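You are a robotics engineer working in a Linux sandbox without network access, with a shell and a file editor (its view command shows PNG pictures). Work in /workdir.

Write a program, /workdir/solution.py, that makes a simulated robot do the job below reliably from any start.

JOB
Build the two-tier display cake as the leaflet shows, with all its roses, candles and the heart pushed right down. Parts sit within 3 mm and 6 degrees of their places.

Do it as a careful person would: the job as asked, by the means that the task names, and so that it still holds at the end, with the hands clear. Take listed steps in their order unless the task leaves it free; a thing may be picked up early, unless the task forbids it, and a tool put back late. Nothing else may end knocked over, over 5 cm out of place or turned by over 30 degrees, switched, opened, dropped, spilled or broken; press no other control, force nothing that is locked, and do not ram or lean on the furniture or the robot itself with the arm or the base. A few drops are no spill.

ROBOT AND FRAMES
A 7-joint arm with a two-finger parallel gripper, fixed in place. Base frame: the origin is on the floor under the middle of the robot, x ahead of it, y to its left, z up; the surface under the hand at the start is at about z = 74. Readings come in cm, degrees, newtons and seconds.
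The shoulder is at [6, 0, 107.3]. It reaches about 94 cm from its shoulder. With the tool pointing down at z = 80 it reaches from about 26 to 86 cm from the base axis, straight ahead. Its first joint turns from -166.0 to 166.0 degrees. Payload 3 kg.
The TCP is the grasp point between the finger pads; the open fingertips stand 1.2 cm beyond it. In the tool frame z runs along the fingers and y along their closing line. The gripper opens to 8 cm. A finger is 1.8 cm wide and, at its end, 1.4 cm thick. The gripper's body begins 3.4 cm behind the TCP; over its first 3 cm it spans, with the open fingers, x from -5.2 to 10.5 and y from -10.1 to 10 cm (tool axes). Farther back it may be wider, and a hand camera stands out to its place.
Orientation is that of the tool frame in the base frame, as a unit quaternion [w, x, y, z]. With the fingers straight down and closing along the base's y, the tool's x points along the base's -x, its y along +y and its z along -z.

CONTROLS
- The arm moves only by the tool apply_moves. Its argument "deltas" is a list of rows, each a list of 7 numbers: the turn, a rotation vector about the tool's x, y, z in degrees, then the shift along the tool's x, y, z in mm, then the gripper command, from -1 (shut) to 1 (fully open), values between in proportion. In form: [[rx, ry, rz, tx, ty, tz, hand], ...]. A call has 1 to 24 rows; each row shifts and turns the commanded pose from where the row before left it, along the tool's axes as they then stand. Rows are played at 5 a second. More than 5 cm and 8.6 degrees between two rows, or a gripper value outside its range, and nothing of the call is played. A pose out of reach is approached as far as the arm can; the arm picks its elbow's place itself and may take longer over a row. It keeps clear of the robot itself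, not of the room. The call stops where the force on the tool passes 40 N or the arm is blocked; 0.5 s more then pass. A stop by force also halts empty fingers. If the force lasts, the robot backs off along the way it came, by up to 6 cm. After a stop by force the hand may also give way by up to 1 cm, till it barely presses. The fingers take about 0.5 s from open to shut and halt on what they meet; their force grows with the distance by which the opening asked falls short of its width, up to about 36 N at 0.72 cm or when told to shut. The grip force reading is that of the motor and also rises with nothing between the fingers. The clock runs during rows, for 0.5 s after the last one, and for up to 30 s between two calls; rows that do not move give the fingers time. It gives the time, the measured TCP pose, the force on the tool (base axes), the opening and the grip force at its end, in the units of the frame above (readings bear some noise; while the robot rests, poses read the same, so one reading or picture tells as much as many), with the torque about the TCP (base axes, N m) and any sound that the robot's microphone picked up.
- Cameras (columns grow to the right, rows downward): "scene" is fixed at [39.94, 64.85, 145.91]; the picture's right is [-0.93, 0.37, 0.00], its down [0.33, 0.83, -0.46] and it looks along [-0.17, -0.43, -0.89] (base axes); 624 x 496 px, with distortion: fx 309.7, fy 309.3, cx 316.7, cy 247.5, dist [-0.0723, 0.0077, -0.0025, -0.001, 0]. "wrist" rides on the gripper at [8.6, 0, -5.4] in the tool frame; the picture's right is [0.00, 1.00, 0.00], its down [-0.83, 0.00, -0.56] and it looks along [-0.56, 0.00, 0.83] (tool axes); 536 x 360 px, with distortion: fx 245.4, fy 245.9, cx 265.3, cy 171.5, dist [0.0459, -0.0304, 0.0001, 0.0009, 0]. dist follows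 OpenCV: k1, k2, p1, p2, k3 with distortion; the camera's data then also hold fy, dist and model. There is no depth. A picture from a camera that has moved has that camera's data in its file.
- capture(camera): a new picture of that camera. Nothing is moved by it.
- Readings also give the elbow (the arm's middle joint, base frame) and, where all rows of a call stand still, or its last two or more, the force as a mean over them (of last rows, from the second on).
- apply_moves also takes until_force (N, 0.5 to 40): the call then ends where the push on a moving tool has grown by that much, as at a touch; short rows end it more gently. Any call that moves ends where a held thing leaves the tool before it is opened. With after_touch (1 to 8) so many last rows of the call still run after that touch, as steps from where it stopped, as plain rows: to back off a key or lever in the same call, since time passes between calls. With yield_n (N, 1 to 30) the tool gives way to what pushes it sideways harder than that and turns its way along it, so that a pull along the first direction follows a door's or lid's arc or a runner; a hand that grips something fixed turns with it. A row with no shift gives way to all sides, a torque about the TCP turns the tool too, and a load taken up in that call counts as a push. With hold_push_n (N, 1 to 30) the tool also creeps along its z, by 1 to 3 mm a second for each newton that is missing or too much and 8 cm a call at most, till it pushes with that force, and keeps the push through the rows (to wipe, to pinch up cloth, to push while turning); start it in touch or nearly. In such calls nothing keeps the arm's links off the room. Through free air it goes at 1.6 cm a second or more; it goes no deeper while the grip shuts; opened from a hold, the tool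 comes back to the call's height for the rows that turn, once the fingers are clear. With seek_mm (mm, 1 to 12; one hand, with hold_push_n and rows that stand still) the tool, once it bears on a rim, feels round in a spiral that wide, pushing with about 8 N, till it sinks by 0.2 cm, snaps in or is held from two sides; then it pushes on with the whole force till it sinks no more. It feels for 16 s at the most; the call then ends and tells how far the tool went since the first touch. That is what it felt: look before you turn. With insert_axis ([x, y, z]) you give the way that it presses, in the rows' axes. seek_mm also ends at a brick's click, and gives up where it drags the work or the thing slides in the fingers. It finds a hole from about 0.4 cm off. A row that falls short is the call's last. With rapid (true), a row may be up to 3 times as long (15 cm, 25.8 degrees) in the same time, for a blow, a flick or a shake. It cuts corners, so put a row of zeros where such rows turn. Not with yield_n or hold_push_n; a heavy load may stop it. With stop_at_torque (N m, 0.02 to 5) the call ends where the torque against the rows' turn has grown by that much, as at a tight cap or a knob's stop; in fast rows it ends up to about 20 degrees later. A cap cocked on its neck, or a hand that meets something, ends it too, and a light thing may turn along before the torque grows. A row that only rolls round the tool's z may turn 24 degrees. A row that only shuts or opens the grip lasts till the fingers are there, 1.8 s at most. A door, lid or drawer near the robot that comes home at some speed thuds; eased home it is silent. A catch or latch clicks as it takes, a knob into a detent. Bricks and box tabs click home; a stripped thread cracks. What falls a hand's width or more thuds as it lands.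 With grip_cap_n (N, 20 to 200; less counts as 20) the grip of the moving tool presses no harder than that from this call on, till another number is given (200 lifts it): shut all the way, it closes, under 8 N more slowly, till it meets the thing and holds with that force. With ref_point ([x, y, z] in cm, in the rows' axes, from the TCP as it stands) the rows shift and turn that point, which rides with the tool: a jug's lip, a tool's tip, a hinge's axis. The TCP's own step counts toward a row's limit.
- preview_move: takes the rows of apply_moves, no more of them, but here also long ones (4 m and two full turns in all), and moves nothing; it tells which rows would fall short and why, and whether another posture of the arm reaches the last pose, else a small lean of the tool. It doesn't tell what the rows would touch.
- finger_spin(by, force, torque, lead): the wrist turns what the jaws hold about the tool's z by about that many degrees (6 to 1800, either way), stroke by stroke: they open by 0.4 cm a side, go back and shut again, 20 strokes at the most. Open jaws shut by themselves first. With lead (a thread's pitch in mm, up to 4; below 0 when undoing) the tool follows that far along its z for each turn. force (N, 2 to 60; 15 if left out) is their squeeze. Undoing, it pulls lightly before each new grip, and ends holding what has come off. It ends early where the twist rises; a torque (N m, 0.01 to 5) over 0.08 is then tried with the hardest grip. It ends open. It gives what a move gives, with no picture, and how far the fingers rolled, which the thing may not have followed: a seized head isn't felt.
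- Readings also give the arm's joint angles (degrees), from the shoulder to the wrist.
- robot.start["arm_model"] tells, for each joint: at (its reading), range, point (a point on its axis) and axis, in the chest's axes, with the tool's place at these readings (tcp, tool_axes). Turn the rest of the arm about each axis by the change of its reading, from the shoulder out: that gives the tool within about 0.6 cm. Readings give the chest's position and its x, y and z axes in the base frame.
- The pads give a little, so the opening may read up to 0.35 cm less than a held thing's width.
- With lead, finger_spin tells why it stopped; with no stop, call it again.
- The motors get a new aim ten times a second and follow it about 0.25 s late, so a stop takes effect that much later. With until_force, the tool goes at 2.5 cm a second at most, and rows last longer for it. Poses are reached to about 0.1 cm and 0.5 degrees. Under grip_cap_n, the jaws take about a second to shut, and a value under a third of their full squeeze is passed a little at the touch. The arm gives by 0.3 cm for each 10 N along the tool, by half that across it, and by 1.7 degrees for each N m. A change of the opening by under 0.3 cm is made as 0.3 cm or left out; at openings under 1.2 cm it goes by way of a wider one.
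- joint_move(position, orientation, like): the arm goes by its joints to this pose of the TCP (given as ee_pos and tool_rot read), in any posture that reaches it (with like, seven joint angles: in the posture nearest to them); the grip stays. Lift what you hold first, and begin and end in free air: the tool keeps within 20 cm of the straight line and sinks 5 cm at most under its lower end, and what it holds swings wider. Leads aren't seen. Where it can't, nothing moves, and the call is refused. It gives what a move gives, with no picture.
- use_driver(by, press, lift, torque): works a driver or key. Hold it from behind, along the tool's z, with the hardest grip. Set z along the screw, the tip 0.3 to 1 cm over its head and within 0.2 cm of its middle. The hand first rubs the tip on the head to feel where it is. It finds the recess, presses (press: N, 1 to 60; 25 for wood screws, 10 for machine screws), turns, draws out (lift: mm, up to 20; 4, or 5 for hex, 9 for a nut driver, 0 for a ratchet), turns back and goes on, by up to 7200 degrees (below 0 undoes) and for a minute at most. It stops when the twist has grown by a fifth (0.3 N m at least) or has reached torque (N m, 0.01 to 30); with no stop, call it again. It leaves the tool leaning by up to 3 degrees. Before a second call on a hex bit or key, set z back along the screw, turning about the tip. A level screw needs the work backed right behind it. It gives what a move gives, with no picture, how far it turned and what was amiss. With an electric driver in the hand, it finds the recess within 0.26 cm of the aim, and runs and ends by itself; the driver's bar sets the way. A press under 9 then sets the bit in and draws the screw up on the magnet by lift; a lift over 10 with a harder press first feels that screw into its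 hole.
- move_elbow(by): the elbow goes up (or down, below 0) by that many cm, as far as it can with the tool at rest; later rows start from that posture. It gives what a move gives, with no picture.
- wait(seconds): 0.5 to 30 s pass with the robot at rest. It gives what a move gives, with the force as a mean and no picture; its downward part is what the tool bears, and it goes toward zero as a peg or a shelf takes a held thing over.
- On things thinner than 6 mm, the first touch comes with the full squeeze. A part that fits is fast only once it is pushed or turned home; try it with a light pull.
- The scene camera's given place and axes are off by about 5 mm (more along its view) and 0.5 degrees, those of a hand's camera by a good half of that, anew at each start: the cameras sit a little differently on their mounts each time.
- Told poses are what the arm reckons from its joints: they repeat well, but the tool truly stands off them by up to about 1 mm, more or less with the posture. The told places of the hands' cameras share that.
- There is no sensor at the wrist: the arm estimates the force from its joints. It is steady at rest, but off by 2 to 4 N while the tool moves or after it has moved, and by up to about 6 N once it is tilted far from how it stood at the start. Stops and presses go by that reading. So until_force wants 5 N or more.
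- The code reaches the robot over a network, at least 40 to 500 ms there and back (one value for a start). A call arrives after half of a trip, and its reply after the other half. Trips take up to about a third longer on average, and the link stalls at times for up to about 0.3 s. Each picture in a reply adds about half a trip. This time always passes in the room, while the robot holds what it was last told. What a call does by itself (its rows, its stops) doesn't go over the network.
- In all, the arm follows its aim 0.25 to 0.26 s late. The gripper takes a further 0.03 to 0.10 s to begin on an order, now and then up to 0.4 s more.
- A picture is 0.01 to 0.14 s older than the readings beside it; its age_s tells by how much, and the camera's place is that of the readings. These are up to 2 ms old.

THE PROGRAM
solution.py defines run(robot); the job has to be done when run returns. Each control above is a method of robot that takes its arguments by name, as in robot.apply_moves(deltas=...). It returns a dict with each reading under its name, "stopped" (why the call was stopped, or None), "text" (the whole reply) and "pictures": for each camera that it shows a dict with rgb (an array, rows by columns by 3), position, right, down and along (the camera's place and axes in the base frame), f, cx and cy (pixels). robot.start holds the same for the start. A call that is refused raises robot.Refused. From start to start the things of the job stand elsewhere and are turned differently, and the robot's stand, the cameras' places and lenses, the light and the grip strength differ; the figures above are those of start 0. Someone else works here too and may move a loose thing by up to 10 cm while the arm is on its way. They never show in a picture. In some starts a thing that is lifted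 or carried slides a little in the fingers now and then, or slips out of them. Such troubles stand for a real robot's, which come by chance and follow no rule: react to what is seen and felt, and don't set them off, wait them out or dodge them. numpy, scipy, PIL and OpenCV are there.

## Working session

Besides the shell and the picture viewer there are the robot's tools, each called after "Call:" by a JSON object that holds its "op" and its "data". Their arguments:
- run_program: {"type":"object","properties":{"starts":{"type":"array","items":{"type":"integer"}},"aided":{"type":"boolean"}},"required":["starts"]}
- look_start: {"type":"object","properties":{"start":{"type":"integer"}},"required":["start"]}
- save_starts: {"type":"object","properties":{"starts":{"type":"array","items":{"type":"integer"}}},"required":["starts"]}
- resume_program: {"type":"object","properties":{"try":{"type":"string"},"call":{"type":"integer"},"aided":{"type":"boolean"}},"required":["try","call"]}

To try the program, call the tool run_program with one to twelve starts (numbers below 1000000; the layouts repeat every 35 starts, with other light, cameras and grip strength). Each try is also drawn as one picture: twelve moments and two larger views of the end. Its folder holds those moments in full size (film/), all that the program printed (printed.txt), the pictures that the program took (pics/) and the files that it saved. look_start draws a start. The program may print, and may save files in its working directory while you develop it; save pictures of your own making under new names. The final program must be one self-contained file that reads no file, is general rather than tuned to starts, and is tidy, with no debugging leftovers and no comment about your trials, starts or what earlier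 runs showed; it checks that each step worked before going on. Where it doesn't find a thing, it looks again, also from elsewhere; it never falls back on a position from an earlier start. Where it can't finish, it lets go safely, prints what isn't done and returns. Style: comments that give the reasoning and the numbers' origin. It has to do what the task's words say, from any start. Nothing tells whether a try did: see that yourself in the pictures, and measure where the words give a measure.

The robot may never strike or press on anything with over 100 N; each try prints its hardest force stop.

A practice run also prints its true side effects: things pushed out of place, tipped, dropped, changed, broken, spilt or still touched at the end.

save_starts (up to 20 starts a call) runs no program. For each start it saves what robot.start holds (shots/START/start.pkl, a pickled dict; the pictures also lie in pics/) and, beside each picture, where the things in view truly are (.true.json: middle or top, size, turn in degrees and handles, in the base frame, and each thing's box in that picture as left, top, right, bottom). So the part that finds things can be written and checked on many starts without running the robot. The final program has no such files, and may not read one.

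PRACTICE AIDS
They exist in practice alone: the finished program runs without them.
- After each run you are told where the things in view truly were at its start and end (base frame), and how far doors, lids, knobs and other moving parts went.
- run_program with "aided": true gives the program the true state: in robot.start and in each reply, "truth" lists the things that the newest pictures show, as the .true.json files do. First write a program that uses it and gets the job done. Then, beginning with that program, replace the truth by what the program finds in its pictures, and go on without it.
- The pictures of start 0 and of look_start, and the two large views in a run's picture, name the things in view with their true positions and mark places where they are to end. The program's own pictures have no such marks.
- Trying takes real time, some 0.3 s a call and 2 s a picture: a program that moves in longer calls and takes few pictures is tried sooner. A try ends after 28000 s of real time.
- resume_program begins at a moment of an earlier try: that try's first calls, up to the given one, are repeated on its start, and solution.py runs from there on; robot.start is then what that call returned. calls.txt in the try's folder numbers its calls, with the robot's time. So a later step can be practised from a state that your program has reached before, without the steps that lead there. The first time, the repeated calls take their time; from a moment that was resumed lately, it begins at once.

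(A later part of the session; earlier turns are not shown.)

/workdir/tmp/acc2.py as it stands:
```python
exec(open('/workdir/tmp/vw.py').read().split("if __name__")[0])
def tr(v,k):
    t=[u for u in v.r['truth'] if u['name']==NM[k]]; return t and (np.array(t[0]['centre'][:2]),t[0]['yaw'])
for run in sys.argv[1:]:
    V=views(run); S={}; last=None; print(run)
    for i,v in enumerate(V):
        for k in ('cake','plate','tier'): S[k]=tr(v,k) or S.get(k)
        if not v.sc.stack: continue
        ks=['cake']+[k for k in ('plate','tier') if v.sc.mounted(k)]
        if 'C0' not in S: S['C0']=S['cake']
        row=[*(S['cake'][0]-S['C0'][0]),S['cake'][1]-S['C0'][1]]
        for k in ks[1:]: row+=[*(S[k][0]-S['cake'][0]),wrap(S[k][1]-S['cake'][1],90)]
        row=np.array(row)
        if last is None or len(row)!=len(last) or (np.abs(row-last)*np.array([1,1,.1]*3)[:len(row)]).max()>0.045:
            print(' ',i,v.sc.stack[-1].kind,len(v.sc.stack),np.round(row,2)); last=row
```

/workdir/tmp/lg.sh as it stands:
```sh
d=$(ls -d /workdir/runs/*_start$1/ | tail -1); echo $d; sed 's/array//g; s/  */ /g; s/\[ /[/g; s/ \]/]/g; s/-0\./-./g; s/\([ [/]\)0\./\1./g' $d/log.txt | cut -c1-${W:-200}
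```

```bash
cd /workdir; bash tmp/lg.sh 85 | grep -E "refused" | cut -c1-330 | tail -3; bash tmp/lg.sh 85 | grep -E "centre|heart turn| stack |seated|lowered" | tail -28 | cut -c1-170; OMP_NUM_THREADS=1 python3 tmp/acc2.py 051_start85 | tail -12 | cut -c1-250
```

```text
 47/225 refused 0 [48.6 23.5 -4.4 105.9 36.7 54.3 71.3] [45.34 24. -8.61 124.66 100.87 66.24 -146.54] it found no way there; nothing moved
 85/414 refused 0 [80.2 50.3 -7. 54.9 -44.1 75.4 -53.3] [40.76 38.11 2.2 67.52 41.28 96.49 88.37] it found no way there; nothing moved
 85/415 refused 1 [80.2 50.3 -7. 54.9 -44.1 75.4 -53.3] [60.48 44.21 -2.4 61.21 -1.41 85.95 17.54] it found no way there; nothing moved
 74/359 lowered [. .] True first -.09 high -.09 [-1.4 -2.3 -.3] w 1.59
 75/362 seated .94/-.00/89 [-.03 .01 -.15] askew .7 | seat e[.08 .02 .] t0/0
 77/367 stack 4 [.01 .03] turn -.07 res .07
 80/388 lowered [. .] True first .03 high .03 [-3.3 -1.1 2.] w 2.48
 81/391 seated .87/.60/137 [.15 .01 .05] askew .8 | seat e[-.1 -. .03] t0/0 y0.3
 83/399 stack 1 [.1 .05] turn .00 res .00
 86/425 lowered [. -.] True first .12 high .12 [-2.1 .1 3.7] w 4.62
 87/428 seated .88/.17/122 [.06 -.1 .05] askew .8 | seat e[. .2 .08] t0/0 y0.3
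 95/477 stack 4 [-.02 -.07] turn -.07 res .01
 96/488 lowered [. .] True first -.10 high -.10 [.5 -.2 1.6] w .41
 97/491 heart turn 1.3 .96 e[.1 -. -.02] t0/0 y-1.7
 98/492 seated .93/.83/139 [.07 .15 .04] askew 2.2 | seat e[.1 -. -.02] t0/0 y-1.7
101/510 stack 2 [-.03 .07] turn -.04 res .00
102/521 lowered [. .] True first .05 high .05 [-1.7 -1.2 2.7] w 1.05
103/524 seated 1.00/.51/44 [-.04 .12 -.06] askew .8 | seat e[.09 -.09 .03] t0/0
106/541 stack 2 [-.02 .05] turn .47 res .01
107/552 lowered [. .] True first -.02 high -.02 [-1.4 -1.1 1.6] w 1.05
108/555 seated .86/.53/44 [-.02 .01 .03] askew 1.3 | seat e[.08 -.01 .03] t0/0
111/574 stack 2 [-.05 .07] turn .21 res .00
112/586 lowered [. .] True first -.02 high -.03 [1.7 -2.2 3.9] w 1.05
113/589 seated .91/.55/86 [-.01 .07 .16] askew .6 | seat e[.01 -.09 .03] t0/0
116/606 stack 5 [.01 .16] turn .74 res .05
117/617 lowered [. -.] True first -.00 high -.01 [.4 -.9 1.3] w 1.05
118/620 seated .93/.59/40 [.04 .2 -.09] askew 1.6 | seat e[.11 -.12 .03] t0/0
119/624 stack 5 [-.01 .13] turn -.35 res .04
119/624 centre [.01 -.15 .] [-.01 .19 13.63] e[-.01 .09 .08] t0/0 y0.1 e[.1 .1 -4.1] t0/0
120/638 stack 5 [.04 -.06] turn .75 res .05
120/638 centre [-.04 -.04 .] [.04 .13 13.63] e[.03 .03 .08] t0/0 y0.8 e[.1 .1 -4.1] t0/0
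051_start85
  1 cake 1 [0. 0. 0.]
  44 pillar 7 [-0.1  0.   0. ]
  81 plate 10 [-0.1  0.   0.   0.2  0.1  0. ]
  87 tier 11 [-0.1  0.   0.   0.1  0.   0.   0.1 -0.1  0. ]
  97 heart 12 [-0.1  0.   0.   0.1  0.   0.   0.   0.1  0. ]
  103 candle 13 [-0.1  0.   0.   0.1  0.   0.   0.   0.2  0. ]
  108 candle 14 [-0.1  0.   0.   0.1  0.   0.   0.   0.1  1. ]
  113 candle 15 [-0.1  0.   0.   0.1  0.1  0.   0.   0.2  1. ]
  118 candle 16 [-0.1  0.   0.   0.1  0.1  0.   0.1  0.2  1. ]
```

```bash
cd /workdir; ls; ls dev; wc -l dev/*.py; cat dev/build.sh
```

```text
__pycache__
dev
pics
runs
shots
solution.py
start0
tmp
base0.py
build.sh
dbg.py
dl.py
kin0.py
lay.py
p1.py
p2.py
p3.py
p4.py
p5.py
p6.py
p7.py
t0.py
t1.py
t2.py
t3.py
x1.py
x2.py
x3.py
x4.py
x5.py
x6.py
x7.py
x8.py
x9.py
x_collect.py
x_common.py
x_m.py
x_t.py
    54 dev/base0.py
    66 dev/dbg.py
    14 dev/dl.py
    45 dev/kin0.py
    15 dev/lay.py
   316 dev/p1.py
   252 dev/p2.py
   131 dev/p3.py
   362 dev/p4.py
   257 dev/p5.py
   463 dev/p6.py
   864 dev/p7.py
     6 dev/t0.py
     8 dev/t1.py
    18 dev/t2.py
    29 dev/t3.py
    26 dev/x1.py
    44 dev/x2.py
    52 dev/x3.py
    36 dev/x4.py
    58 dev/x5.py
    50 dev/x6.py
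    32 dev/x7.py
    24 dev/x8.py
    17 dev/x9.py
    50 dev/x_collect.py
    61 dev/x_common.py
     1 dev/x_m.py
     4 dev/x_t.py
  3355 total
cd /workdir/dev
if [ "$1" = final ]; then cat p1.py p2.py p3.py p4.py p5.py p6.py p7.py | grep -v '#DBG' > ../solution.py
else cat p1.py p2.py p3.py p4.py p5.py p6.py p7.py dbg.py $1 > ../solution.py; fi
python3 -m py_compile ../solution.py && wc -l ../solution.py
```

```bash
cd /workdir; cat dev/p7*.py | head -560
```

```text
# --------------------------------------------------------------------------------------
# Ways to hold the parts
# --------------------------------------------------------------------------------------

PAD = np.array([0.0, 0.0, 0.35])  # the middle of the finger pads, in the tool's frame

# opening: of the fingers before and after; widths: what the opening reads with the part held;
# squeeze: newtons; depth: from the mouth of its hole (or the top of pegs or ring) to its seat;
# spin: the turn after which it fits again.
Handling = namedtuple("Handling", "opening widths squeeze depth spin")
HANDLING = {"rose": Handling(3.6, (1.5, 2.8), 25, 2.4, 10),
            "pillar": Handling(3.2, (0.4, 2.3), 200, 2.45, 10),
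            "plate": Handling(3.8, (0.12, 2.8), 200, 0.9, 90),
            "tier": Handling(5.56, (4.4, 5.45), 20, 0.8, 90),
            "heart": Handling(2.4, (0.22, 0.75), 200, 2.4, 180),
            "candle": Handling(2.3, (0.8, 1.35), 25, 2.45, 10)}
# For the spiked parts: how far from the tip the pads sit, and the angles between the fingers
# and the spike, the handiest first. Parts that lie are taken aslant and stood up by the wrist.
SPIKED = {"rose": [(3.5, 0)] + [(3.85, lean) for lean in (14, 28, 42, 56)],
          "pillar": [(5.0, 50), (5.0, 42), (5.1, 57), (5.35, 64), (5.35, 72), (5.0, 34)],
          "heart": [(4.7, 55), (4.6, 47), (4.8, 63), (4.9, 72)],
          "candle": [(6.85, lean) for lean in (0, 12, 24, 36, 48, 60)]}
# Where else they can be held, just to move them: the distance from the tip and the thickness.
WAISTS = {"rose": [(3.4, 2.6)],
          "pillar": [(4.95, 1.7), (2.75, 2.2), (7.2, 2.2), (1.3, 1.0), (8.45, 0.8)],
          "heart": [(4.7, 0.5), (8.5, 3.5), (1.2, 0.5)],
          "candle": [(5.5, 1.1), (7.7, 1.1), (3.0, 1.5)]}


# How they are pushed where they lie: the distance of the centre of mass from the tip, and the
# places for the stick (from the tip, off the axis) with the angle of the push to the axis.
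PUSHES = {"rose": (3.3, [(3.3, 1.55, 90), (4.4, 0, 180), (2.2, 0.65, 0)]),
          "pillar": (4.6, [(4.6, 1.1, 90), (1.3, 0.75, 90), (7.2, 1.35, 90), (2.2, 0.92, 0),
                           (7.72, 0.85, 180)]),
          "heart": (7.3, [(6.2, 0.47, 90), (8.67, 2.0, 90), (3.6, 0.47, 90), (6.5, 0.65, 0),
                          (9.5, 0, 180)]),
          "candle": (5.4, [(5.4, 0.8, 90), (7.9, 0.8, 90), (2.35, 0.65, 0)])}


def pose_for(goal, held):
    """Where the tool must be for a thing, given in the tool's frame, to be at `goal`."""
    R = goal.R @ held.R.T
    return goal.p - R @ held.p, R


def spiked_grips(part, height, lean, side):
    """Tool poses round a spiked part, with the fingers closing about level across it."""
    grips, axis = [], part.axis
    surface = max(TABLE, part.corners[:, 2].min() - 0.05)
    fingers = finger_points(HANDLING[part.kind].opening)
    for around in range(0, 360, 9):
        out = frame(axis, UP if abs(axis[2]) < 0.95 else None) @ heading(around)
        y, z = side * np.cross(axis, out), turn(np.cross(axis, out), lean) @ -axis
        if abs(y[2]) > 0.33 or z[2] > -0.45:
            continue
        R = np.column_stack([np.cross(y, z), y, z])
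        p = part.point(UP * height) - R @ PAD
        # Over the table the hand rises until its fingertips are free; the pads reach 0.85 down.
        way = unit(UP - y * y[2])
        lift = max(0, surface + 0.14 - (fingers @ R[2] + p[2]).min()) / way[2]
        if lift < 0.85:
            grips.append((lift + 8 * abs(y[2]), p + way * lift, R))
    return grips


def level_grips(point, across, opening, floor, reach, cost):
    """Tool poses that close along `across` at a point, leaning either way over the table.

    The fingertips reach `reach` cm past the point, but stay above the height `floor`.
    """
    grips = []
    for side in (1, -1):
        for lean in range(-24, 61, 6):
            R = frame(-UP, side * np.cross(across, UP)) @ turn([0, 1, 0], lean)
            p = point - R[:, 2] * (1.2 - reach)
            lift = max(0, floor + 0.14 - (finger_points(opening) @ R[2] + p[2]).min())
            grips.append((cost + abs(lean) / 40 + lift, p + UP * lift, R))
    return grips


def odd_grips(part):
    """Grips, as (opening, poses), that serve only to move a spiked part somewhere else."""
    height, opening = SPIKED[part.kind][0][0], HANDLING[part.kind].opening
    yield opening, [(cost + abs(lean - 90) / 60, p, R) for lean in range(30, 160, 12)
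                    for side in (1, -1) for cost, p, R in spiked_grips(part, height, lean, side)]
    if abs(part.axis[2]) > 0.6:
        return
    floor = max(TABLE, part.corners[:, 2].min() - 0.05)
    along = unit(level(part.axis))
    across = np.cross(UP, along)
    if part.kind == "pillar":
        # Lengthwise, by the collars' outer faces, the fingertips just short of spike and peg.
        yield 6.2, level_grips(part.point(UP * 4.96), along, 6.2, floor, -0.62, 2)
    if part.kind == "heart":
        # Slantwise across the blade, from one straight edge to the other lobe.
        for side in (1, -1):
            middle = part.point(UP * 8.2) + 0.4 * side * across
            yield 4.4, level_grips(middle, unit(along + side * across), 4.4, floor, 0.85, 2)
    # Off its middle or askew: the part swings into line as the fingers close.
    for skew in (0, 10, -10, 20, -20, 30, -30, 45, -45, 60, -60):
        for rank, (height, thickness) in enumerate(WAISTS[part.kind]):
            askew = np.radians(abs(skew))
            opening = (thickness + 1.0 + 1.8 * np.sin(askew)) / np.cos(askew)
            if opening < 7:
                yield opening, level_grips(part.point(UP * height), turn(UP, skew) @ across,
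                                           opening, floor, 0.55, abs(skew) / 12 + 0.4 * rank)


def slanted(out, axis, side, slope, lean):
    """Tool axes that close along a radius, `slope` degrees downhill outward, leaning sideways."""
    y = side * turn(np.cross(axis, out), slope) @ out
    z = turn(y, lean) @ frame(y, -axis)[:, 0]
    return np.column_stack([np.cross(y, z), y, z])


def rim_grips(plate):
    """The plate is clamped, between two holes, from inside its ring to its outer edge.

    The line from the ring's top (radius 5.17, 1.2 high) to the edge's foot slopes by 25 degrees.
    """
    return [(abs(lean) / 28, plate.point(UP * 0.6) + 6.33 * out - 0.7 * R[:, 2], R)
            for out in AXES @ plate.R.T for side in (1, -1) for lean in (0, 14, -14, 28, -28)
            for R in [slanted(out, plate.axis, side, 25, lean)]]


def ring_grips(plate):
    """Flat on the table, it can only be pinched by the thin wall of its ring, best squarely."""
    return [(2 + abs(lean) / 4 + slope / 8,
             plate.point(UP * (PLATE_FLOOR + 0.1 - (finger_points(2) @ R.T @ plate.axis).min()))
             + 5.33 * out, R)
            for out in AXES @ plate.R.T for side in (1, -1) for lean in (0, 14, -14, 28, -28)
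            for slope in (0, 6) for R in [slanted(out, plate.axis, side, slope, lean)]]


def tier_grips(tier):
    """The tier, 10 cm across, is too wide for the hand: it is pinched from hole to side.

    The corner of one fingertip sits in the mouth of the centre hole; the other finger closes
    on the side wall, 21 degrees down from there. It holds where it meets the wall in line
    with the holes' pattern or halfway between.
    """
    grips = []
    for around in range(0, 360, 45):
        for side in (1, -1):
            out = tier.R @ heading(around + 3 * side)
            for lean in (44, 38, 51):
                R = slanted(out, tier.axis, side, 21, lean)
                corner = [-0.85, -side * HANDLING["tier"].opening / 2, 1.15]
                grips.append((abs(lean - 44) / 7, tier.point(UP * TIER_HEIGHT) - R @ corner, R))
    return grips


def pushes(part, solids):
    """Straight pushes with a thin stick on a part that lies: (start, stroke, the part then).

    The stick starts 1 cm off. The point that it pushes follows it, and the part turns about that
    point like any body that slides with its weight borne some 2.8 cm from its centre.
    """
    centre, contacts = PUSHES[part.kind]
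    along = heading(azimuth(part.axis))
    least = min(gap(part.corners, solids) - 0.05, 0.4)
    for (height, off, bearing), side in product(contacts, (1, -1)):
        contact = at_height(part.point(UP * height) + side * off * np.cross(UP, along), TABLE + 0.3)
        way, moved = turn(UP, -side * bearing) @ along, part
        if gap(np.array([contact - way]), solids) < 0.55:
            continue
        for length in np.arange(0.5, 7.1, 0.5):
            point = contact + way * (length - 0.5)
            lever = level(point - moved.point(UP * centre))
            by = np.degrees(0.5 * np.cross(lever, way)[2] / (2.8 ** 2 + lever @ lever))
            moved = moved.moved(0.5 * way, turn(UP, by), point)
            if gap(moved.corners, solids) < least or angle_of(moved.R @ part.R.T) > 36:
                break
            if length in (1.5, 3, 5, 7):
                yield contact - way, way * (length + 1), moved


def overreach(point):
    """How far a place lies beyond the 72 cm within which the hand can lean every way."""
    return max(0, apart(point, SHOULDER) - 72)


def at_most(length, vector):
    return vector * min(1, length / (np.linalg.norm(vector) + 1e-9))


def centred(held):
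    """A spiked part as the closing fingers leave it: its axis midway between the pads."""
    if abs(held.axis[1]) > 0.95:
        return held
    pivot = held.p - held.axis * held.p[1] / held.axis[1] if abs(held.axis[1]) > 0.15 \
        else held.p + held.axis * ((PAD - held.p) @ held.axis)
    return held.moved(-pivot * [0, 1, 0], swing(held.axis, held.axis * [1, 0, 1]), pivot)


def slipped(part, view, axes, pad):
    """The best fit of a part that may have slid between the pads, or turned about them.

    Along the camera's line of sight all slips look alike, so the likeliest is preferred: a
    small one, and downward.
    """
    x, y, z = axes.T
    if part.kind in SPIKED:
        along = unit(part.axis - y * (part.axis @ y))
        slack = np.array([0.1, 0.05, 0.2, 1, 3, 1.5])
        slides = [by * along for by in (0, -0.45, 0.45, -0.9, 0.9, -1.4, -1.9)]
        slides += [by * np.cross(y, along) for by in (0.4, -0.4)]
        turns = [turn(y, by) for by in (0, 10, -10)]
    else:
        # The plate is clamped at its edge, and sags.
        slack = np.array([0.2, 0.1, 0.2, 3, 3, 1])
        slides = [0 * z, 0.4 * z]
        turns = [turn(x, sag) @ turn(y, by) for sag in (0, 7, -7, 15, -15) for by in (0, 9, -9)]
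    slips = list(product(slides, turns)) + [(0, turn(y, by)) for by in (20, -20, 32, -32, 45, -45)]
    fits = [Fit(part.moved(*slip, pad), [view], slack, (), WIDE, axes, pad) for slip in slips]

    def worth(fit):
        slide = fit.thing.point(part.R.T @ (pad - part.p)) - pad
        return (fit.support + 0.2 * fit.contrast - angle_between(fit.thing.axis, part.axis) / 120
                - 0.4 * np.linalg.norm(level(slide)) - 0.05 * abs(slide[2]))

    return max(fits, key=worth)


# --------------------------------------------------------------------------------------
# The job
# --------------------------------------------------------------------------------------

# A pick and a placing that cost more than this together lean far or pass very close to
# something: it is safer to lay the part down elsewhere first.
AWKWARD = 9.0
# Likewise, a part that can only be taken at more than this cost is first raked out into the open.
HEMMED_IN = 5.0


class Job:
    def __init__(self, robot):
        self.arm, self.scene = Arm(robot), Scene()
        self.pilot = Pilot(self.arm, self.scene)
        self.eyes = Eyes(self.arm, self.pilot, self.scene)
        self.calibrated = self.surveyed = False
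        self.station = None  # where the hand is about to work
        self.astray = None  # a part that fell or was laid down, as it was last known
        self.failures = 0  # to put the held part in its place
        self.hemmed_in = []  # the places of parts for whose sake a candle was borrowed

    # ---- where things go ----------------------------------------------------------------

    def borrowed(self, kind):
        """A candle in the hand before its turn was in the way or is a rake: it goes back."""
        return kind == "candle" and not self.scene.mounted("heart")

    def seat(self, kind):
        """The place of the next part of a kind. Far holes come first, while they are free."""
        scene, cake = self.scene, self.scene.cake
        if self.borrowed(kind):
            blocks = scene.lying_about("block")
            free = [site for block in blocks for site in block.point(BLOCK_SITES)
                    if gap(site[None] + 3 * UP, scene.solids(blocks)) > 2.5]
            free.sort(key=lambda site: 2 * overreach(site) - dist(site, self.hemmed_in[-1]))
            return Thing(kind, free[0]) if free else None
        if kind == "plate":
            height = CAKE_HEIGHT - HANDLING["pillar"].depth + PILLAR_SHOULDER
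            return Thing(kind, cake.point(UP * height), cake.R)
        if kind == "tier":
            # Its ring leaves it 1.7 mm of play, of which 1 mm makes up for a plate off centre.
            floor = scene.mounted("plate")[0].point(UP * PLATE_FLOOR)
            return Thing(kind, floor + at_most(0.1, level(cake.p - floor)), cake.R)
        base = cake if kind in ("rose", "pillar") else scene.mounted("tier")[0]
        holes = {"rose": ROSE_HOLES, "pillar": PILLAR_HOLES, "heart": TIER_HOLES[:1],
                 "candle": TIER_HOLES[1:]}[kind] + UP * HOLES[base.kind][0]
        free = [hole for hole in holes if all(apart(base.point(hole), part.p) > 1
                                              for part in scene.mounted(kind))]
        mouth = base.point(max(free, key=lambda hole: hole @ base.R.T @ cake.R @ [0.3, 1, 0]))
        return Thing(kind, mouth - UP * HANDLING[kind].depth, cake.R)

    def pull(self, seat):
        """How far a spike, on its way into the light tier, is to draw that toward its ideal place.

        The play of the plate on its pegs and of the tier in its ring adds up to over 3 mm.
        """
        if seat.kind not in ("heart", "candle") or self.borrowed(seat.kind):
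            return np.zeros(3)
        ways = [level(ideal - seat.p) for ideal in self.scene.cake.point(TIER_HOLES)]
        return at_most(0.25, min(ways, key=np.linalg.norm))

    def placing(self, held, but=None):
        """The best station from which a part, held in this way, is put in its place.

        `but` is the part itself, where it still lies.
        """
        kind, scene = held.kind, self.scene
        seat, handling = self.seat(kind), HANDLING[kind]
        if not seat:
            return None
        poses = [(0, *pose_for(Thing(kind, seat.p, seat.R @ turn(UP, spin)), held))
                 for spin in range(0, 360, handling.spin)]
        if kind == "heart":
            # The hand leaves it backward, and must have the reach for that.
            poses = [(0, p, R) for _, p, R in poses if best_posture(p - 9 * R[:, 2], R) is not None]
        work = [thing for thing in scene.stack if thing.kind in HOLES] + scene.lying_about("block")
        work += [but] if but else []
        return self.pilot.choose(poses, handling.opening, work, handling.depth + 3.5)

    def picking(self, part, grips, opening):
        """The best of some grips on a loose part."""
        work = [part] + [thing for thing in self.scene.things() if thing.kind not in SPIKED
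                         and thing is not part and gap(part.corners, thing.solids) < 0.2]
        return self.pilot.choose(grips, opening, work, 5.0)

    def plan(self, part):
        """The best grip by which a part can be both taken and put in place: (cost, station)."""
        opening = HANDLING[part.kind].opening
        if part.kind in SPIKED:
            styles = [(0.3 * rank, spiked_grips(part, height, lean, side), opening)
                      for rank, (height, lean) in enumerate(SPIKED[part.kind]) for side in (1, -1)]
        elif part.kind == "plate":
            styles = [(0, [grip], opening) for grip in rim_grips(part)]
            styles.append((0, ring_grips(part), 2.0))
        else:
            styles = [(0, [grip], opening) for grip in tier_grips(part)]
        picks = [(prior, self.picking(part, *style)) for prior, *style in styles]
        best = (np.inf, None)
        for cost, pick in sorted(((prior + pick.cost, pick) for prior, pick in picks if pick),
                                 key=lambda option: option[0]):
            place = cost < best[0] and self.placing(part.seen_from(pick.p, pick.R), part)
            if place and cost + place.cost < best[0]:
                best = (cost + place.cost, pick)
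        return best

    def plan_move(self, part, limit=np.inf):
        """The best of any grips on a part that has to be laid somewhere else first."""
        best = (limit, None)
        for opening, grips in odd_grips(part) if part.kind in SPIKED else ():
            pick = self.picking(part, [grip for grip in grips if grip[0] < best[0]], opening)
            if pick and pick.cost < best[0]:
                best = (pick.cost, pick)
        return best

    # ---- taking -------------------------------------------------------------------------

    def approach(self, station):
        self.station = station
        self.pilot.travel(station.p + UP * station.rise, station.R, station.posture)

    def holding(self):
        return self.arm.width > HANDLING[self.scene.held.kind].widths[0]

    def fetch(self, kind):
        """Takes a part of a kind; one that lies awkwardly is laid down anew instead."""
        if not self.scene.lying_about(kind):
            self.eyes.seek(kind)
        parts = self.scene.lying_about(kind)
        costs = [min(self.plan(part)[0], 50) for part in parts]
        if min(costs) > AWKWARD:
            costs = np.minimum(costs, [AWKWARD + self.plan_move(part)[0] for part in parts])
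        log("fetch", kind, np.array(costs))  #DBG
        part = self.eyes.inspect(parts[int(np.argmin(costs))])
        if kind not in SPIKED:
            self.eyes.locate_stack()
        cost, pick = self.plan(part)
        if cost > AWKWARD:
            other_cost, other = self.plan_move(part)
            if min(cost - AWKWARD, other_cost) > HEMMED_IN \
                    and (self.rake(part) or self.make_room(part)):
                return
            if AWKWARD + other_cost < cost:
                log("  re-lay %.1f %.1f" % (cost, other_cost))  #DBG
                self.pick(part, other, np.inf)
                return self.set_down()
        if not pick:
            raise Setback("the hand can't get at the %s" % kind)
        self.pick(part, pick, HANDLING[kind].widths[1])

    def pick(self, part, station, widest):
        arm, scene, kind = self.arm, self.scene, part.kind
        held = part.seen_from(station.p, station.R)
        log("  pick cost %.1f lean %.0f tilt %.0f camz %.2f" % (station.cost, angle_between(held.axis, -UP), angle_between(station.R[:, 2], -UP), station.R[2, 0]))  #DBG
        arm.set_opening(station.opening)
        self.approach(station)
        # A last look, from the posture of the grasp: someone may have moved something.
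        view = self.eyes.look()
        seen = self.eyes.confirm(part, [view], by_holes=kind == "tier")
        self.eyes.check_neighbours(seen, view)
        if dist(seen.middle, part.middle) > 0.8:
            raise Setback("the %s has moved" % kind)
        part = seen
        p, R = pose_for(part, held)
        arm.must(arm.glide(p + UP, R, pace=0.5, until_force=10))
        arm.settle(p + UP, R)
        if kind == "tier":
            # Aimed 0.3 too deep, the fingertip bears on the hole's mouth with about 8 N.
            arm.glide(p - 0.3 * UP, R, pace=0.15)
            arm.opening = 4.0
            arm.play([[0] * 6] * 6, grip_cap_n=HANDLING[kind].squeeze)
        else:
            if arm.feel(p - arm.p, pace=0.15):
                if arm.p[2] > p[2] + 0.4:
                    raise Setback("the fingers met something above the %s" % kind)
                arm.shift(0.2 * UP, pace=0.2)
            arm.squeeze(HANDLING[kind].squeeze)
        held = part.seen_from(arm.p, arm.R)
        scene.held = centred(held) if kind in SPIKED else held
        log("  grip w %.2f" % arm.width, arm.p - p, arm.force)  #DBG
        if not self.holding() or arm.width > widest:
            scene.held = None
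            arm.set_opening(station.opening)
            raise Setback("the fingers missed the %s" % kind)
        scene.loose.remove(part)
        self.station, self.failures = None, 0
        arm.must(arm.shift(0.7 * UP, pace=0.1 if kind == "tier" else 0.25))
        arm.must(arm.shift((station.rise - 0.7) * UP, pace=1.0))
        if not self.holding():
            raise Setback("the %s slipped out" % kind)
        if kind not in SPIKED:
            self.check_grip(self.eyes.look())

    def check_grip(self, view, sunk=None):
        """Sees how the part sits in the fingers: the tier sags, and any part may slide or turn.

        `sunk` tells how much lower than was thought its tip has been felt to be.
        """
        arm, scene = self.arm, self.scene
        part = scene.held.moved(arm.p, arm.R)
        pad = arm.p + arm.R @ PAD
        if part.kind == "tier":
            fit = Fit(part, [view], np.array([0.2, 0.1, 0.2, 3, 3, 3]), (), WIDE, arm.R, pad,
                      hole_marks(part, view))
            moved = fit.support > 0.5
            log("  in hand %.2f/%d" % (fit.support, fit.count), fit.thing.middle - part.middle, "ang %.1f" % angle_of(fit.thing.R @ part.R.T), "w %.2f" % arm.width, "| was", err(part), "fit", err(fit.thing))  #DBG
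        elif sunk is not None:
            # With the tip's height known, one picture tells the rest well.
            fit = max((Fit(part.moved(0, turn(arm.R[:, 1], by), pad).moved(-sunk * UP), [view],
                           np.array([0.5, 0.5, 0.08, 4, 4, 4]), (), WIDE, pivot=part.p - sunk * UP)
                       for by in (0, 6, -6, 12, -12)), key=lambda fit: fit.support)
            moved = fit.support > 0.7
            log("  felt %.2f: %.2f" % (sunk, fit.support), "tip", arm.R.T @ (fit.thing.p - part.p), "| was", err(part, arm.R), "fit", err(fit.thing, arm.R))  #DBG
        else:
            kept = Fit(part, [view], np.array([0.04] * 3 + [0.5] * 3), (), (2, 2), arm.R, pad)
            fit = kept if kept.support > 0.8 else slipped(part, view, arm.R, pad)
            # One picture tells depth less well than the grasp did: trust it only for a real slip.
            pixels = np.abs(view.project(fit.thing.corners) - view.project(part.corners)).max()
            moved = fit.support > max(0.8, kept.support + 0.2) and pixels > 4
            log("  in hand kept %.2f wide %.2f px %.1f" % (kept.support, fit.support, pixels), "SLIP" * bool(moved), "tip", arm.R.T @ (fit.thing.p - part.p), "ang %.1f" % angle_between(fit.thing.axis, part.axis), "| was", err(part, arm.R), "fit", err(fit.thing, arm.R))  #DBG
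        if moved:
            scene.held = fit.thing.seen_from(arm.p, arm.R)

    # ---- parts that the hand can't get at -----------------------------------------------

    def borrow(self, candles, part):
        """Takes the handiest of some candles for the sake of a part; tells whether it did."""
        height, handling = SPIKED["candle"][0][0], HANDLING["candle"]
        picks = [(self.picking(one, spiked_grips(one, height, 0, 1), handling.opening), one)
                 for one in filter(upright, candles)]
        picks = [pick for pick in picks if pick[0]]
        if not picks or len(self.hemmed_in) >= 8 or not self.borrowed("candle"):
            return False
        station, candle = min(picks, key=lambda pick: pick[0].cost)
        self.hemmed_in.append(part.middle)
        self.pick(self.eyes.inspect(candle), station, handling.widths[1])
        return True

    def make_room(self, part):
        """Takes the candle that most bars the way to a part, to put it back farther off."""
        scene, costs = self.scene, {}
        for candle in scene.lying_about("candle"):
            distance = apart(candle.p, part.middle)
            if distance < 12:
                scene.loose.remove(candle)
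                costs[candle] = min(self.plan(part)[0], 50) + distance / 10
                scene.loose.append(candle)
        log("  make room", np.array(list(costs.values())))  #DBG
        return any(self.borrow([candle], part) for candle in sorted(costs, key=costs.get))

    def rake(self, part):
        """Pushes a part out of a corner with a candle's spike, 6 cm below the fingers.

        The hand is too wide for the gap behind the cake, and its fingers too short for the far
        end of the table. Tells whether it took a candle, which is then still in the hand.
        """
        arm, scene = self.arm, self.scene
        if part.kind not in SPIKED or part.corners[:, 2].min() > TABLE + 0.4:
            return False
        # First in thought, with a candle held as it will be.
        scene.held = Thing("candle", PAD + UP * SPIKED["candle"][0][0], frame(-UP))
        helps = self.plan_push(part)
        scene.held = None
        if not helps or not self.borrow(scene.lying_about("candle"), part):
            return False
        part = scene.nearest(part)
        for _ in range(8):
            push = self.plan_push(part)
            if not push:
                break
            station, stroke, outcome = push
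            self.approach(station)
            view = self.eyes.look(past_load=True)
            if not self.holding():
                raise Setback("the candle slipped out")
            self.check_grip(self.eyes.look())
            part = self.eyes.confirm(part, [view])
            # Down to 0.3 cm over the table, however far the candle may have slid in the fingers.
            down = (scene.held.moved(arm.p, arm.R).p[2] - TABLE - 0.3) * UP
            arm.must(not arm.feel(-down, force=8, pace=0.3))
            scene.loose.remove(part)
            self.astray, self.station = outcome, None
            arm.feel(stroke, force=8, pace=0.3)
            arm.shift(-0.4 * unit(stroke), pace=0.3)
            arm.shift(station.rise * UP, pace=1.0)
            self.astray = None
            part = self.eyes.find_again(outcome)
            log("  raked %.1f cm" % np.linalg.norm(stroke), part and (part.middle - outcome.middle, round(wrap(azimuth(part.axis) - azimuth(outcome.axis))), scene.cake.R.T @ (part.middle - scene.cake.p)))  #DBG
            if not part or self.plan_move(part, HEMMED_IN - 1)[1]:
                break
        return True

    def plan_push(self, part):
        """The first of a short row of pushes after which a part is easily gripped, or None."""
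        scene = self.scene
        solids, tried, queue = scene.solids([part]), set(), [(0, 0, 0, part, None)]
        scene.loose.remove(part)
        try:
            while queue and len(tried) < 900:
                _, _, count, state, first = heapq.heappop(queue)
                if first and self.plan_move(state, HEMMED_IN - 2)[1]:
                    log("  push plan", count, len(tried), scene.cake.R.T @ (state.middle - scene.cake.p))  #DBG
                    return first
                for start, stroke, outcome in pushes(state, solids):
                    cell = (*np.round(outcome.middle[:2] / 1.2), round(azimuth(outcome.axis) / 15))
                    station = cell not in tried and (first or self.raking(part, start, stroke))
                    if station:
                        tried.add(cell)
                        # Promising are places far from tall things, and well within reach.
                        promise = (gap(outcome.middle[None] + 4 * UP, solids, 10)
                                   - overreach(outcome.middle) / 2)
                        heapq.heappush(queue, (2 * count - promise, len(tried), count + 1, outcome,
                                               first or (station, stroke, outcome)))
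        finally:
            scene.loose.append(part)
        return None

    def raking(self, part, start, stroke):
        """The best station from which the held candle's tip makes a stroke."""
        held, poses = self.scene.held, []
        for around, lean, roll in product(range(0, 360, 15), (0, 9, -9, 18, -18, 27), (0, 14, -14)):
            R = frame(-UP, heading(around)) @ turn([0, 1, 0], lean) @ turn([1, 0, 0], roll)
            # A leaning spike meets the part, at the height of its axis, off its own tip.
            slant = level(R @ held.axis) * (part.middle[2] - start[2])
            poses.append((abs(lean) / 12 + abs(roll) / 8, start - slant - R @ held.p, R))
        return self.pilot.choose(poses, 2 * SHAPES["candle"][0].radius, [part], 4.0, stroke)

    # ---- putting ------------------------------------------------------------------------

    def let_go(self, part):
        """Opens the fingers and draws them clear: the heart's blade bars the way up."""
        arm = self.arm
        arm.set_opening(max(HANDLING[part.kind].opening, arm.width + 1.1))
        self.scene.held = None
```

```bash
cd /workdir; sed -n 560,870p dev/p7.py
```

```text
        self.scene.held = None
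        if part.kind == "heart" and part.axis[2] > 0.7:
            arm.shift(-3.5 * arm.R[:, 2], pace=0.8)
        else:
            arm.shift(5 * UP, pace=1.0)

    def resting_places(self, kind):
        """Where a part could be laid down, the roomiest and handiest first, as (cost, part)."""
        scene, rest = self.scene, RESTS[kind][0][0]
        solids, places = scene.solids(), []
        if kind == "plate":
            places = [(0, Thing(kind, riser.p + rest.p)) for riser in scene.lying_about("riser")]
            rest = RESTS[kind][1][0]
        size = np.ptp(rest.corners, axis=0).max()
        for around, radius in product(range(0, 360, 15), (19, 24, 29)):
            spot = scene.cake.p + radius * heading(around)
            outward = level(spot - SHOULDER)
            free = gap(spot[None] + UP, solids, 14) - size / 2
            if free > 2 and 34 < np.linalg.norm(outward) < 70:
                # Best with its spike pointing away from the robot, as the hand then leans.
                for by in range(-120, 121, 30) if kind in SPIKED else [0]:
                    R = turn(UP, azimuth(outward) + by - azimuth(-rest.axis))
                    places.append((1 + abs(by) / 45 + (14 - size / 2 - free) / 3,
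                                   rest.moved(spot - level(rest.middle), R, level(rest.middle))))
        return sorted(places, key=lambda place: place[0])

    def laying(self, rest):
        """The best station from which the held part is laid down, about like `rest`."""
        held = self.scene.held
        opening = max(HANDLING[held.kind].opening, self.arm.width + 1.1)
        points = np.vstack([held.corners, finger_points(opening)])
        if held.kind in SPIKED:
            leans = [frame(-UP) @ turn([0, 1, 0], by) for by in range(-60, 61, 4)]
            axes = [turn(UP, azimuth(rest.axis) - azimuth(R @ held.axis)) @ R for R in leans]
        else:
            axes = [turn(UP, by) @ swing(held.axis, UP) for by in range(0, 360, 15)]
        risers = [riser for riser in self.scene.lying_about("riser")
                  if apart(riser.p, rest.p) < 1]
        poses = []
        for R in axes:
            p = rest.middle - R @ held.middle
            p[2] = max(p[2] * bool(risers), TABLE + 0.1 - (points @ R[2]).min())
            poses.append((angle_between(R @ held.axis, rest.axis) / 4, p, R))
        return self.pilot.choose(poses, opening, risers, 6.0)

    def set_down(self):
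        """Lays the held part where it can be taken up again with a grip that puts it in place."""
        arm, held = self.arm, self.scene.held
        best, station = np.inf, None
        for prior, rest in self.resting_places(held.kind)[:120:2]:
            option = prior < best - 3 and self.laying(rest)
            if option:
                cost = prior + option.cost + min(self.plan(rest)[0], 30)
                if cost < best:
                    best, station = cost, option
        if not station:
            raise Setback("there is no room to lay the %s down" % held.kind)
        self.approach(station)
        arm.must(arm.glide(station.p + 1.5 * UP, station.R, pace=1.0))
        if not arm.feel(-2.5 * UP, pace=0.12):
            raise Setback("the table is not felt")
        arm.shift(0.1 * UP, pace=0.1)
        part = held.moved(arm.p, arm.R)
        log("  set down", self.scene.cake.R.T @ (part.middle - self.scene.cake.p), "tilt %.0f" % angle_between(part.axis, UP), "cost %.1f" % best)  #DBG
        self.astray, self.station = part, None
        self.let_go(part)

    def lower(self, seat, offset):
        """Lowers the held part at its seat until it bears; returns how high it then is."""
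        arm, depth = self.arm, HANDLING[seat.kind].depth
        p, R = pose_for(seat, self.scene.held)
        above = p + offset + UP * (depth + 0.7)
        arm.must(arm.glide(above, R, pace=0.5, until_force=12))
        arm.settle(above, R)
        pull = self.pull(seat)
        touched = ((pull.any() and arm.feel(pull - UP * (depth + 0.2), pace=0.12))
                   or arm.feel(UP * (p[2] - 1 - arm.p[2]), pace=0.12))
        high = arm.p[2] - p[2]
        if touched and seat.kind in SPIKED and high < depth - 0.35:
            # The spike is in its bore, where it may rub: a firm push takes it right down.
            arm.feel(-UP * (max(high, 0) + 0.8), force=13, pace=0.12)
        log("  lowered", offset[:2], touched, "first %.2f" % high, "high %.2f" % (arm.p[2] - p[2]), arm.force, "w %.2f" % arm.width)  #DBG
        if not touched or not self.holding():
            raise Setback("the %s finds no seat" % seat.kind)
        return arm.p[2] - p[2]

    def place(self):
        """Puts the held part in its place and checks that it sits there."""
        arm, scene, eyes = self.arm, self.scene, self.eyes
        kind = scene.held.kind
        depth = HANDLING[kind].depth
        if self.borrowed(kind):
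            for block in scene.lying_about("block"):
                eyes.inspect(block)
        elif kind in SPIKED:
            eyes.locate_stack()
        for _ in range(2):
            station = self.placing(scene.held)
            if not station or self.failures >= 2:
                return self.set_down()
            self.approach(station)
            if not self.holding():
                raise Setback("the %s slipped out" % kind)
            before = scene.held
            self.check_grip(eyes.look())
            if angle_between(before.axis, scene.held.axis) < 5:
                break
        log("  place cost %.1f" % station.cost)  #DBG
        seat = Thing(kind, self.seat(kind).p, station.R @ before.R)
        # Misses are tried along the camera's line of sight first: it judges that way worst.
        ahead = unit(level(arm.R @ (scene.held.p - CAMERA_PLACE)))
        aside = np.cross(UP, ahead)
        step = 0.3 if kind in SPIKED else 0.18
        for count, (a, b) in enumerate(((0, 0), (0, 0), (1, 0), (-1, 0), (0, 1), (0, -1), (2, 0),
                                        (-2, 0), (1, 1), (-1, 1), (1, -1), (-1, -1))):
            high = self.lower(seat, step * (a * ahead + b * aside))
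            if high < (0.65 if kind in SPIKED else 0.3) * depth:
                break
            arm.shift(0.7 * UP, pace=0.35)
            if count == 0:
                # On the hole's chamfer a tip stops up to 0.45 below the top, which tells nothing.
                sunk = 0 if -0.45 < high - depth < 0.1 else high - depth
                self.check_grip(eyes.look(), sunk if kind in SPIKED else None)
                if angle_between(seat.axis, arm.R @ scene.held.axis) > 6:
                    raise Setback("the %s has turned in the fingers" % kind)
        else:
            raise Setback("the %s does not go in" % kind)
        station = station._replace(p=arm.p, R=arm.R)
        self.let_go(seat)
        self.station = None
        if self.borrowed(kind):
            scene.loose.append(eyes.confirm(seat, [eyes.look()]))
            return
        scene.stack.append(seat)
        for tier in scene.mounted("tier"):
            scene.move_stack(self.pull(seat), first=scene.stack.index(tier))
        if kind == "heart":
            self.square_heart(scene.stack[-1])
        if not self.sits(scene.stack[-1]):
            self.astray = seat
            raise Setback("the %s does not sit in its place" % kind)
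        if len(scene.mounted("candle")) == KIT["candle"]:
            self.centre_tier(station)

    def square_heart(self, seat):
        """Its round stem may have rolled between the fingers, where its blade is out of sight."""
        arm, eyes = self.arm, self.eyes
        p, R = arm.p, arm.R
        for _ in range(3):
            fit = eyes.refit(seat, [eyes.look()], np.array([0.1, 0.1, 0.4, 1.5, 1.5, 6]))
            error = wrap(fit.thing.yaw - seat.yaw)
            log("  heart turn %.1f %.2f" % (error, fit.support), err(seat))  #DBG
            # The picture tells the turn to about a degree.
            if abs(error) < 2 or fit.support < 0.6 or dist(fit.thing.middle, seat.middle) > 0.4:
                return
            arm.must(arm.shift(3.5 * R[:, 2], pace=0.5, until_force=10))
            arm.settle(p + 3.5 * R[:, 2], R)
            arm.squeeze(20)
            back = turn(UP, -np.clip(error, -10, 10))
            arm.glide(seat.p + back @ (arm.p - seat.p), back @ arm.R, turn_pace=2)
            self.let_go(seat)
            arm.must(arm.glide(p, R))

    def centre_tier(self, station):
        """Takes the last candle again, just as it was let go, if it drew the tier off centre."""
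        arm, scene = self.arm, self.scene
        for _ in range(3):
            self.eyes.locate_stack()
            candle = scene.stack[-1]
            pull = self.pull(candle)
            log("  centre", pull, scene.mounted("tier")[0].p - scene.cake.p, err(scene.mounted("tier")[0]), err(scene.cake))  #DBG
            if np.linalg.norm(pull) < 0.13 or apart(candle.p, station.p) > 6:
                return
            self.approach(station)
            arm.must(arm.glide(station.p, station.R, pace=0.5, until_force=10))
            arm.settle(station.p, station.R)
            arm.squeeze(HANDLING["candle"].squeeze)
            arm.shift(pull, pace=0.1)
            station = station._replace(p=arm.p)
            self.let_go(candle)

    def sits(self, seat):
        """Whether the stack's newest part stands in its place; else it is struck off again.

        One that stands high is pressed down.
        """
        scene, eyes = self.scene, self.eyes
        slack = np.array([0.1, 0.1, 0.4, 1.5, 1.5, 3] if seat.kind in SPIKED
                         else [0.3, 0.3, 0.3, 2, 2, 5])
        views = [eyes.look()]
        for attempt in range(3):
            fit = eyes.refit(seat, views, slack)
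            off, askew = fit.thing.middle - seat.middle, angle_of(fit.thing.R @ seat.R.T)
            log("  seated %.2f/%.2f/%d" % (fit.support, fit.contrast, fit.count), off, "askew %.1f" % askew, "| seat", err(seat))  #DBG
            # What stands straight at the right height, so near its place, can only be in it.
            if fit.support > 0.6 and askew < 4.5 and -0.35 < off[2] < 0.25 \
                    and apart(fit.thing.middle, seat.middle) < 0.4:
                if seat.kind == "tier":
                    scene.replace(seat, Thing("tier", at_height(fit.thing.middle, seat.p[2]),
                                              turn(UP, fit.thing.yaw)))
                return True
            if attempt == 1 and fit.support > 0.6 and off[2] > 0.2 and seat.kind in SPIKED:
                self.press(seat, off[2])
                views = []
            # Seen from a slant, a height shows; two such views also tell it from a shift.
            top = at_height(seat.middle, seat.corners[:, 2].max() - 1)
            views.append(eyes.look_at(top, 16, (45, 55, 35), [view.place for view in views]))
        scene.stack.remove(seat)
        return False

    def press(self, seat, high):
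        """Pushes a part right down with the tips of the shut fingers."""
        arm = self.arm
        top = at_height(seat.p, seat.corners[:, 2].max() + high)
        poses = [(lean / 15, top + UP * (0.3 - (FINGER @ R[2]).min()), R)
                 for lean in (0, 15) for around in range(0, 360, 15)
                 for R in [frame(-UP, heading(around)) @ turn([0, 1, 0], lean)]]
        station = self.pilot.choose(poses, 0.0, [seat], 4.0)
        if station:
            arm.set_opening(0)
            self.approach(station)
            arm.must(arm.glide(station.p + 0.5 * UP, station.R, pace=1.0))
            arm.feel(-UP * (high + 1.8), force=15, pace=0.12)
            arm.shift(4 * UP, pace=1.0)

    # ---- the whole ----------------------------------------------------------------------

    def recover(self, trouble):
        """Backs off after a setback, and looks anew at whatever may have changed."""
        arm, scene = self.arm, self.scene
        print("Trying again: %s." % trouble)
        log("SETBACK", trouble); isinstance(trouble, Setback) or crashed()  #DBG
        if scene.held and not self.holding():
            self.astray, scene.held = scene.held.moved(arm.p, arm.R), None
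        elif self.station:
            self.pilot.shunned.append(self.station)
        self.station = None
        self.failures += 1
        if not scene.held:
            arm.set_opening(min(arm.width + 0.5, 8))
        if not self.pilot.in_the_open(arm.p, arm.R):
            arm.shift(4 * UP, pace=0.5, until_force=15)
        self.surveyed = self.surveyed and bool(scene.held or self.astray)

    def retrieve(self):
        """Looks for the part that went astray. If it fell right into its place, it stays there."""
        part, self.astray = self.astray, None
        seat = None if self.borrowed(part.kind) else self.seat(part.kind)
        if not seat or apart(seat.p, part.middle) > 6:
            self.eyes.find_again(part)
            return
        self.scene.stack.append(seat)
        if not self.sits(seat):
            self.eyes.find_again(part, [seat])

    def build(self):
        scene = self.scene
        for kind in LEAFLET_ORDER:
            # A part takes two steps, or five if it is laid down between; the rest is for setbacks.
            for _ in range(5 * KIT[kind] + 24):
                if len(scene.mounted(kind)) == KIT[kind]:
                    break
                try:
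                    if not self.calibrated:
                        self.eyes.get_bearings()
                        self.calibrated = True
                    elif self.astray:
                        self.retrieve()
                    elif not self.surveyed:
                        self.eyes.survey()
                        self.surveyed = True
                    elif scene.held:
                        self.place()
                    else:
                        self.fetch(kind)
                except Exception as trouble:
                    # A refused call or a fit that breaks down is met like any other setback.
                    self.recover(trouble)
            if len(scene.mounted(kind)) < KIT[kind]:
                return

    def finish(self):
        """Lets go of what is still held, takes the hand clear and tells what isn't done."""
        scene = self.scene
        try:
            if scene.held:
                self.set_down()
            self.eyes.overview([(0, -15)])
        except Exception as trouble:
            isinstance(trouble, Setback) or crashed()  #DBG
            print("The hand could not be put away: %s." % trouble)
        undone = ["%d of %d %s" % (KIT[kind] - len(scene.mounted(kind)), KIT[kind], kind)
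                  for kind in LEAFLET_ORDER if len(scene.mounted(kind)) < KIT[kind]]
        print("Not in place: %s." % ", ".join(undone) if undone else "The cake is built.")


def run(robot):
    job = Job(robot)
    debug(job, robot)  #DBG
    try:
        job.build()
    except Exception as trouble:
        crashed()  #DBG
        print("Giving up: %s." % trouble)
    job.finish()
```

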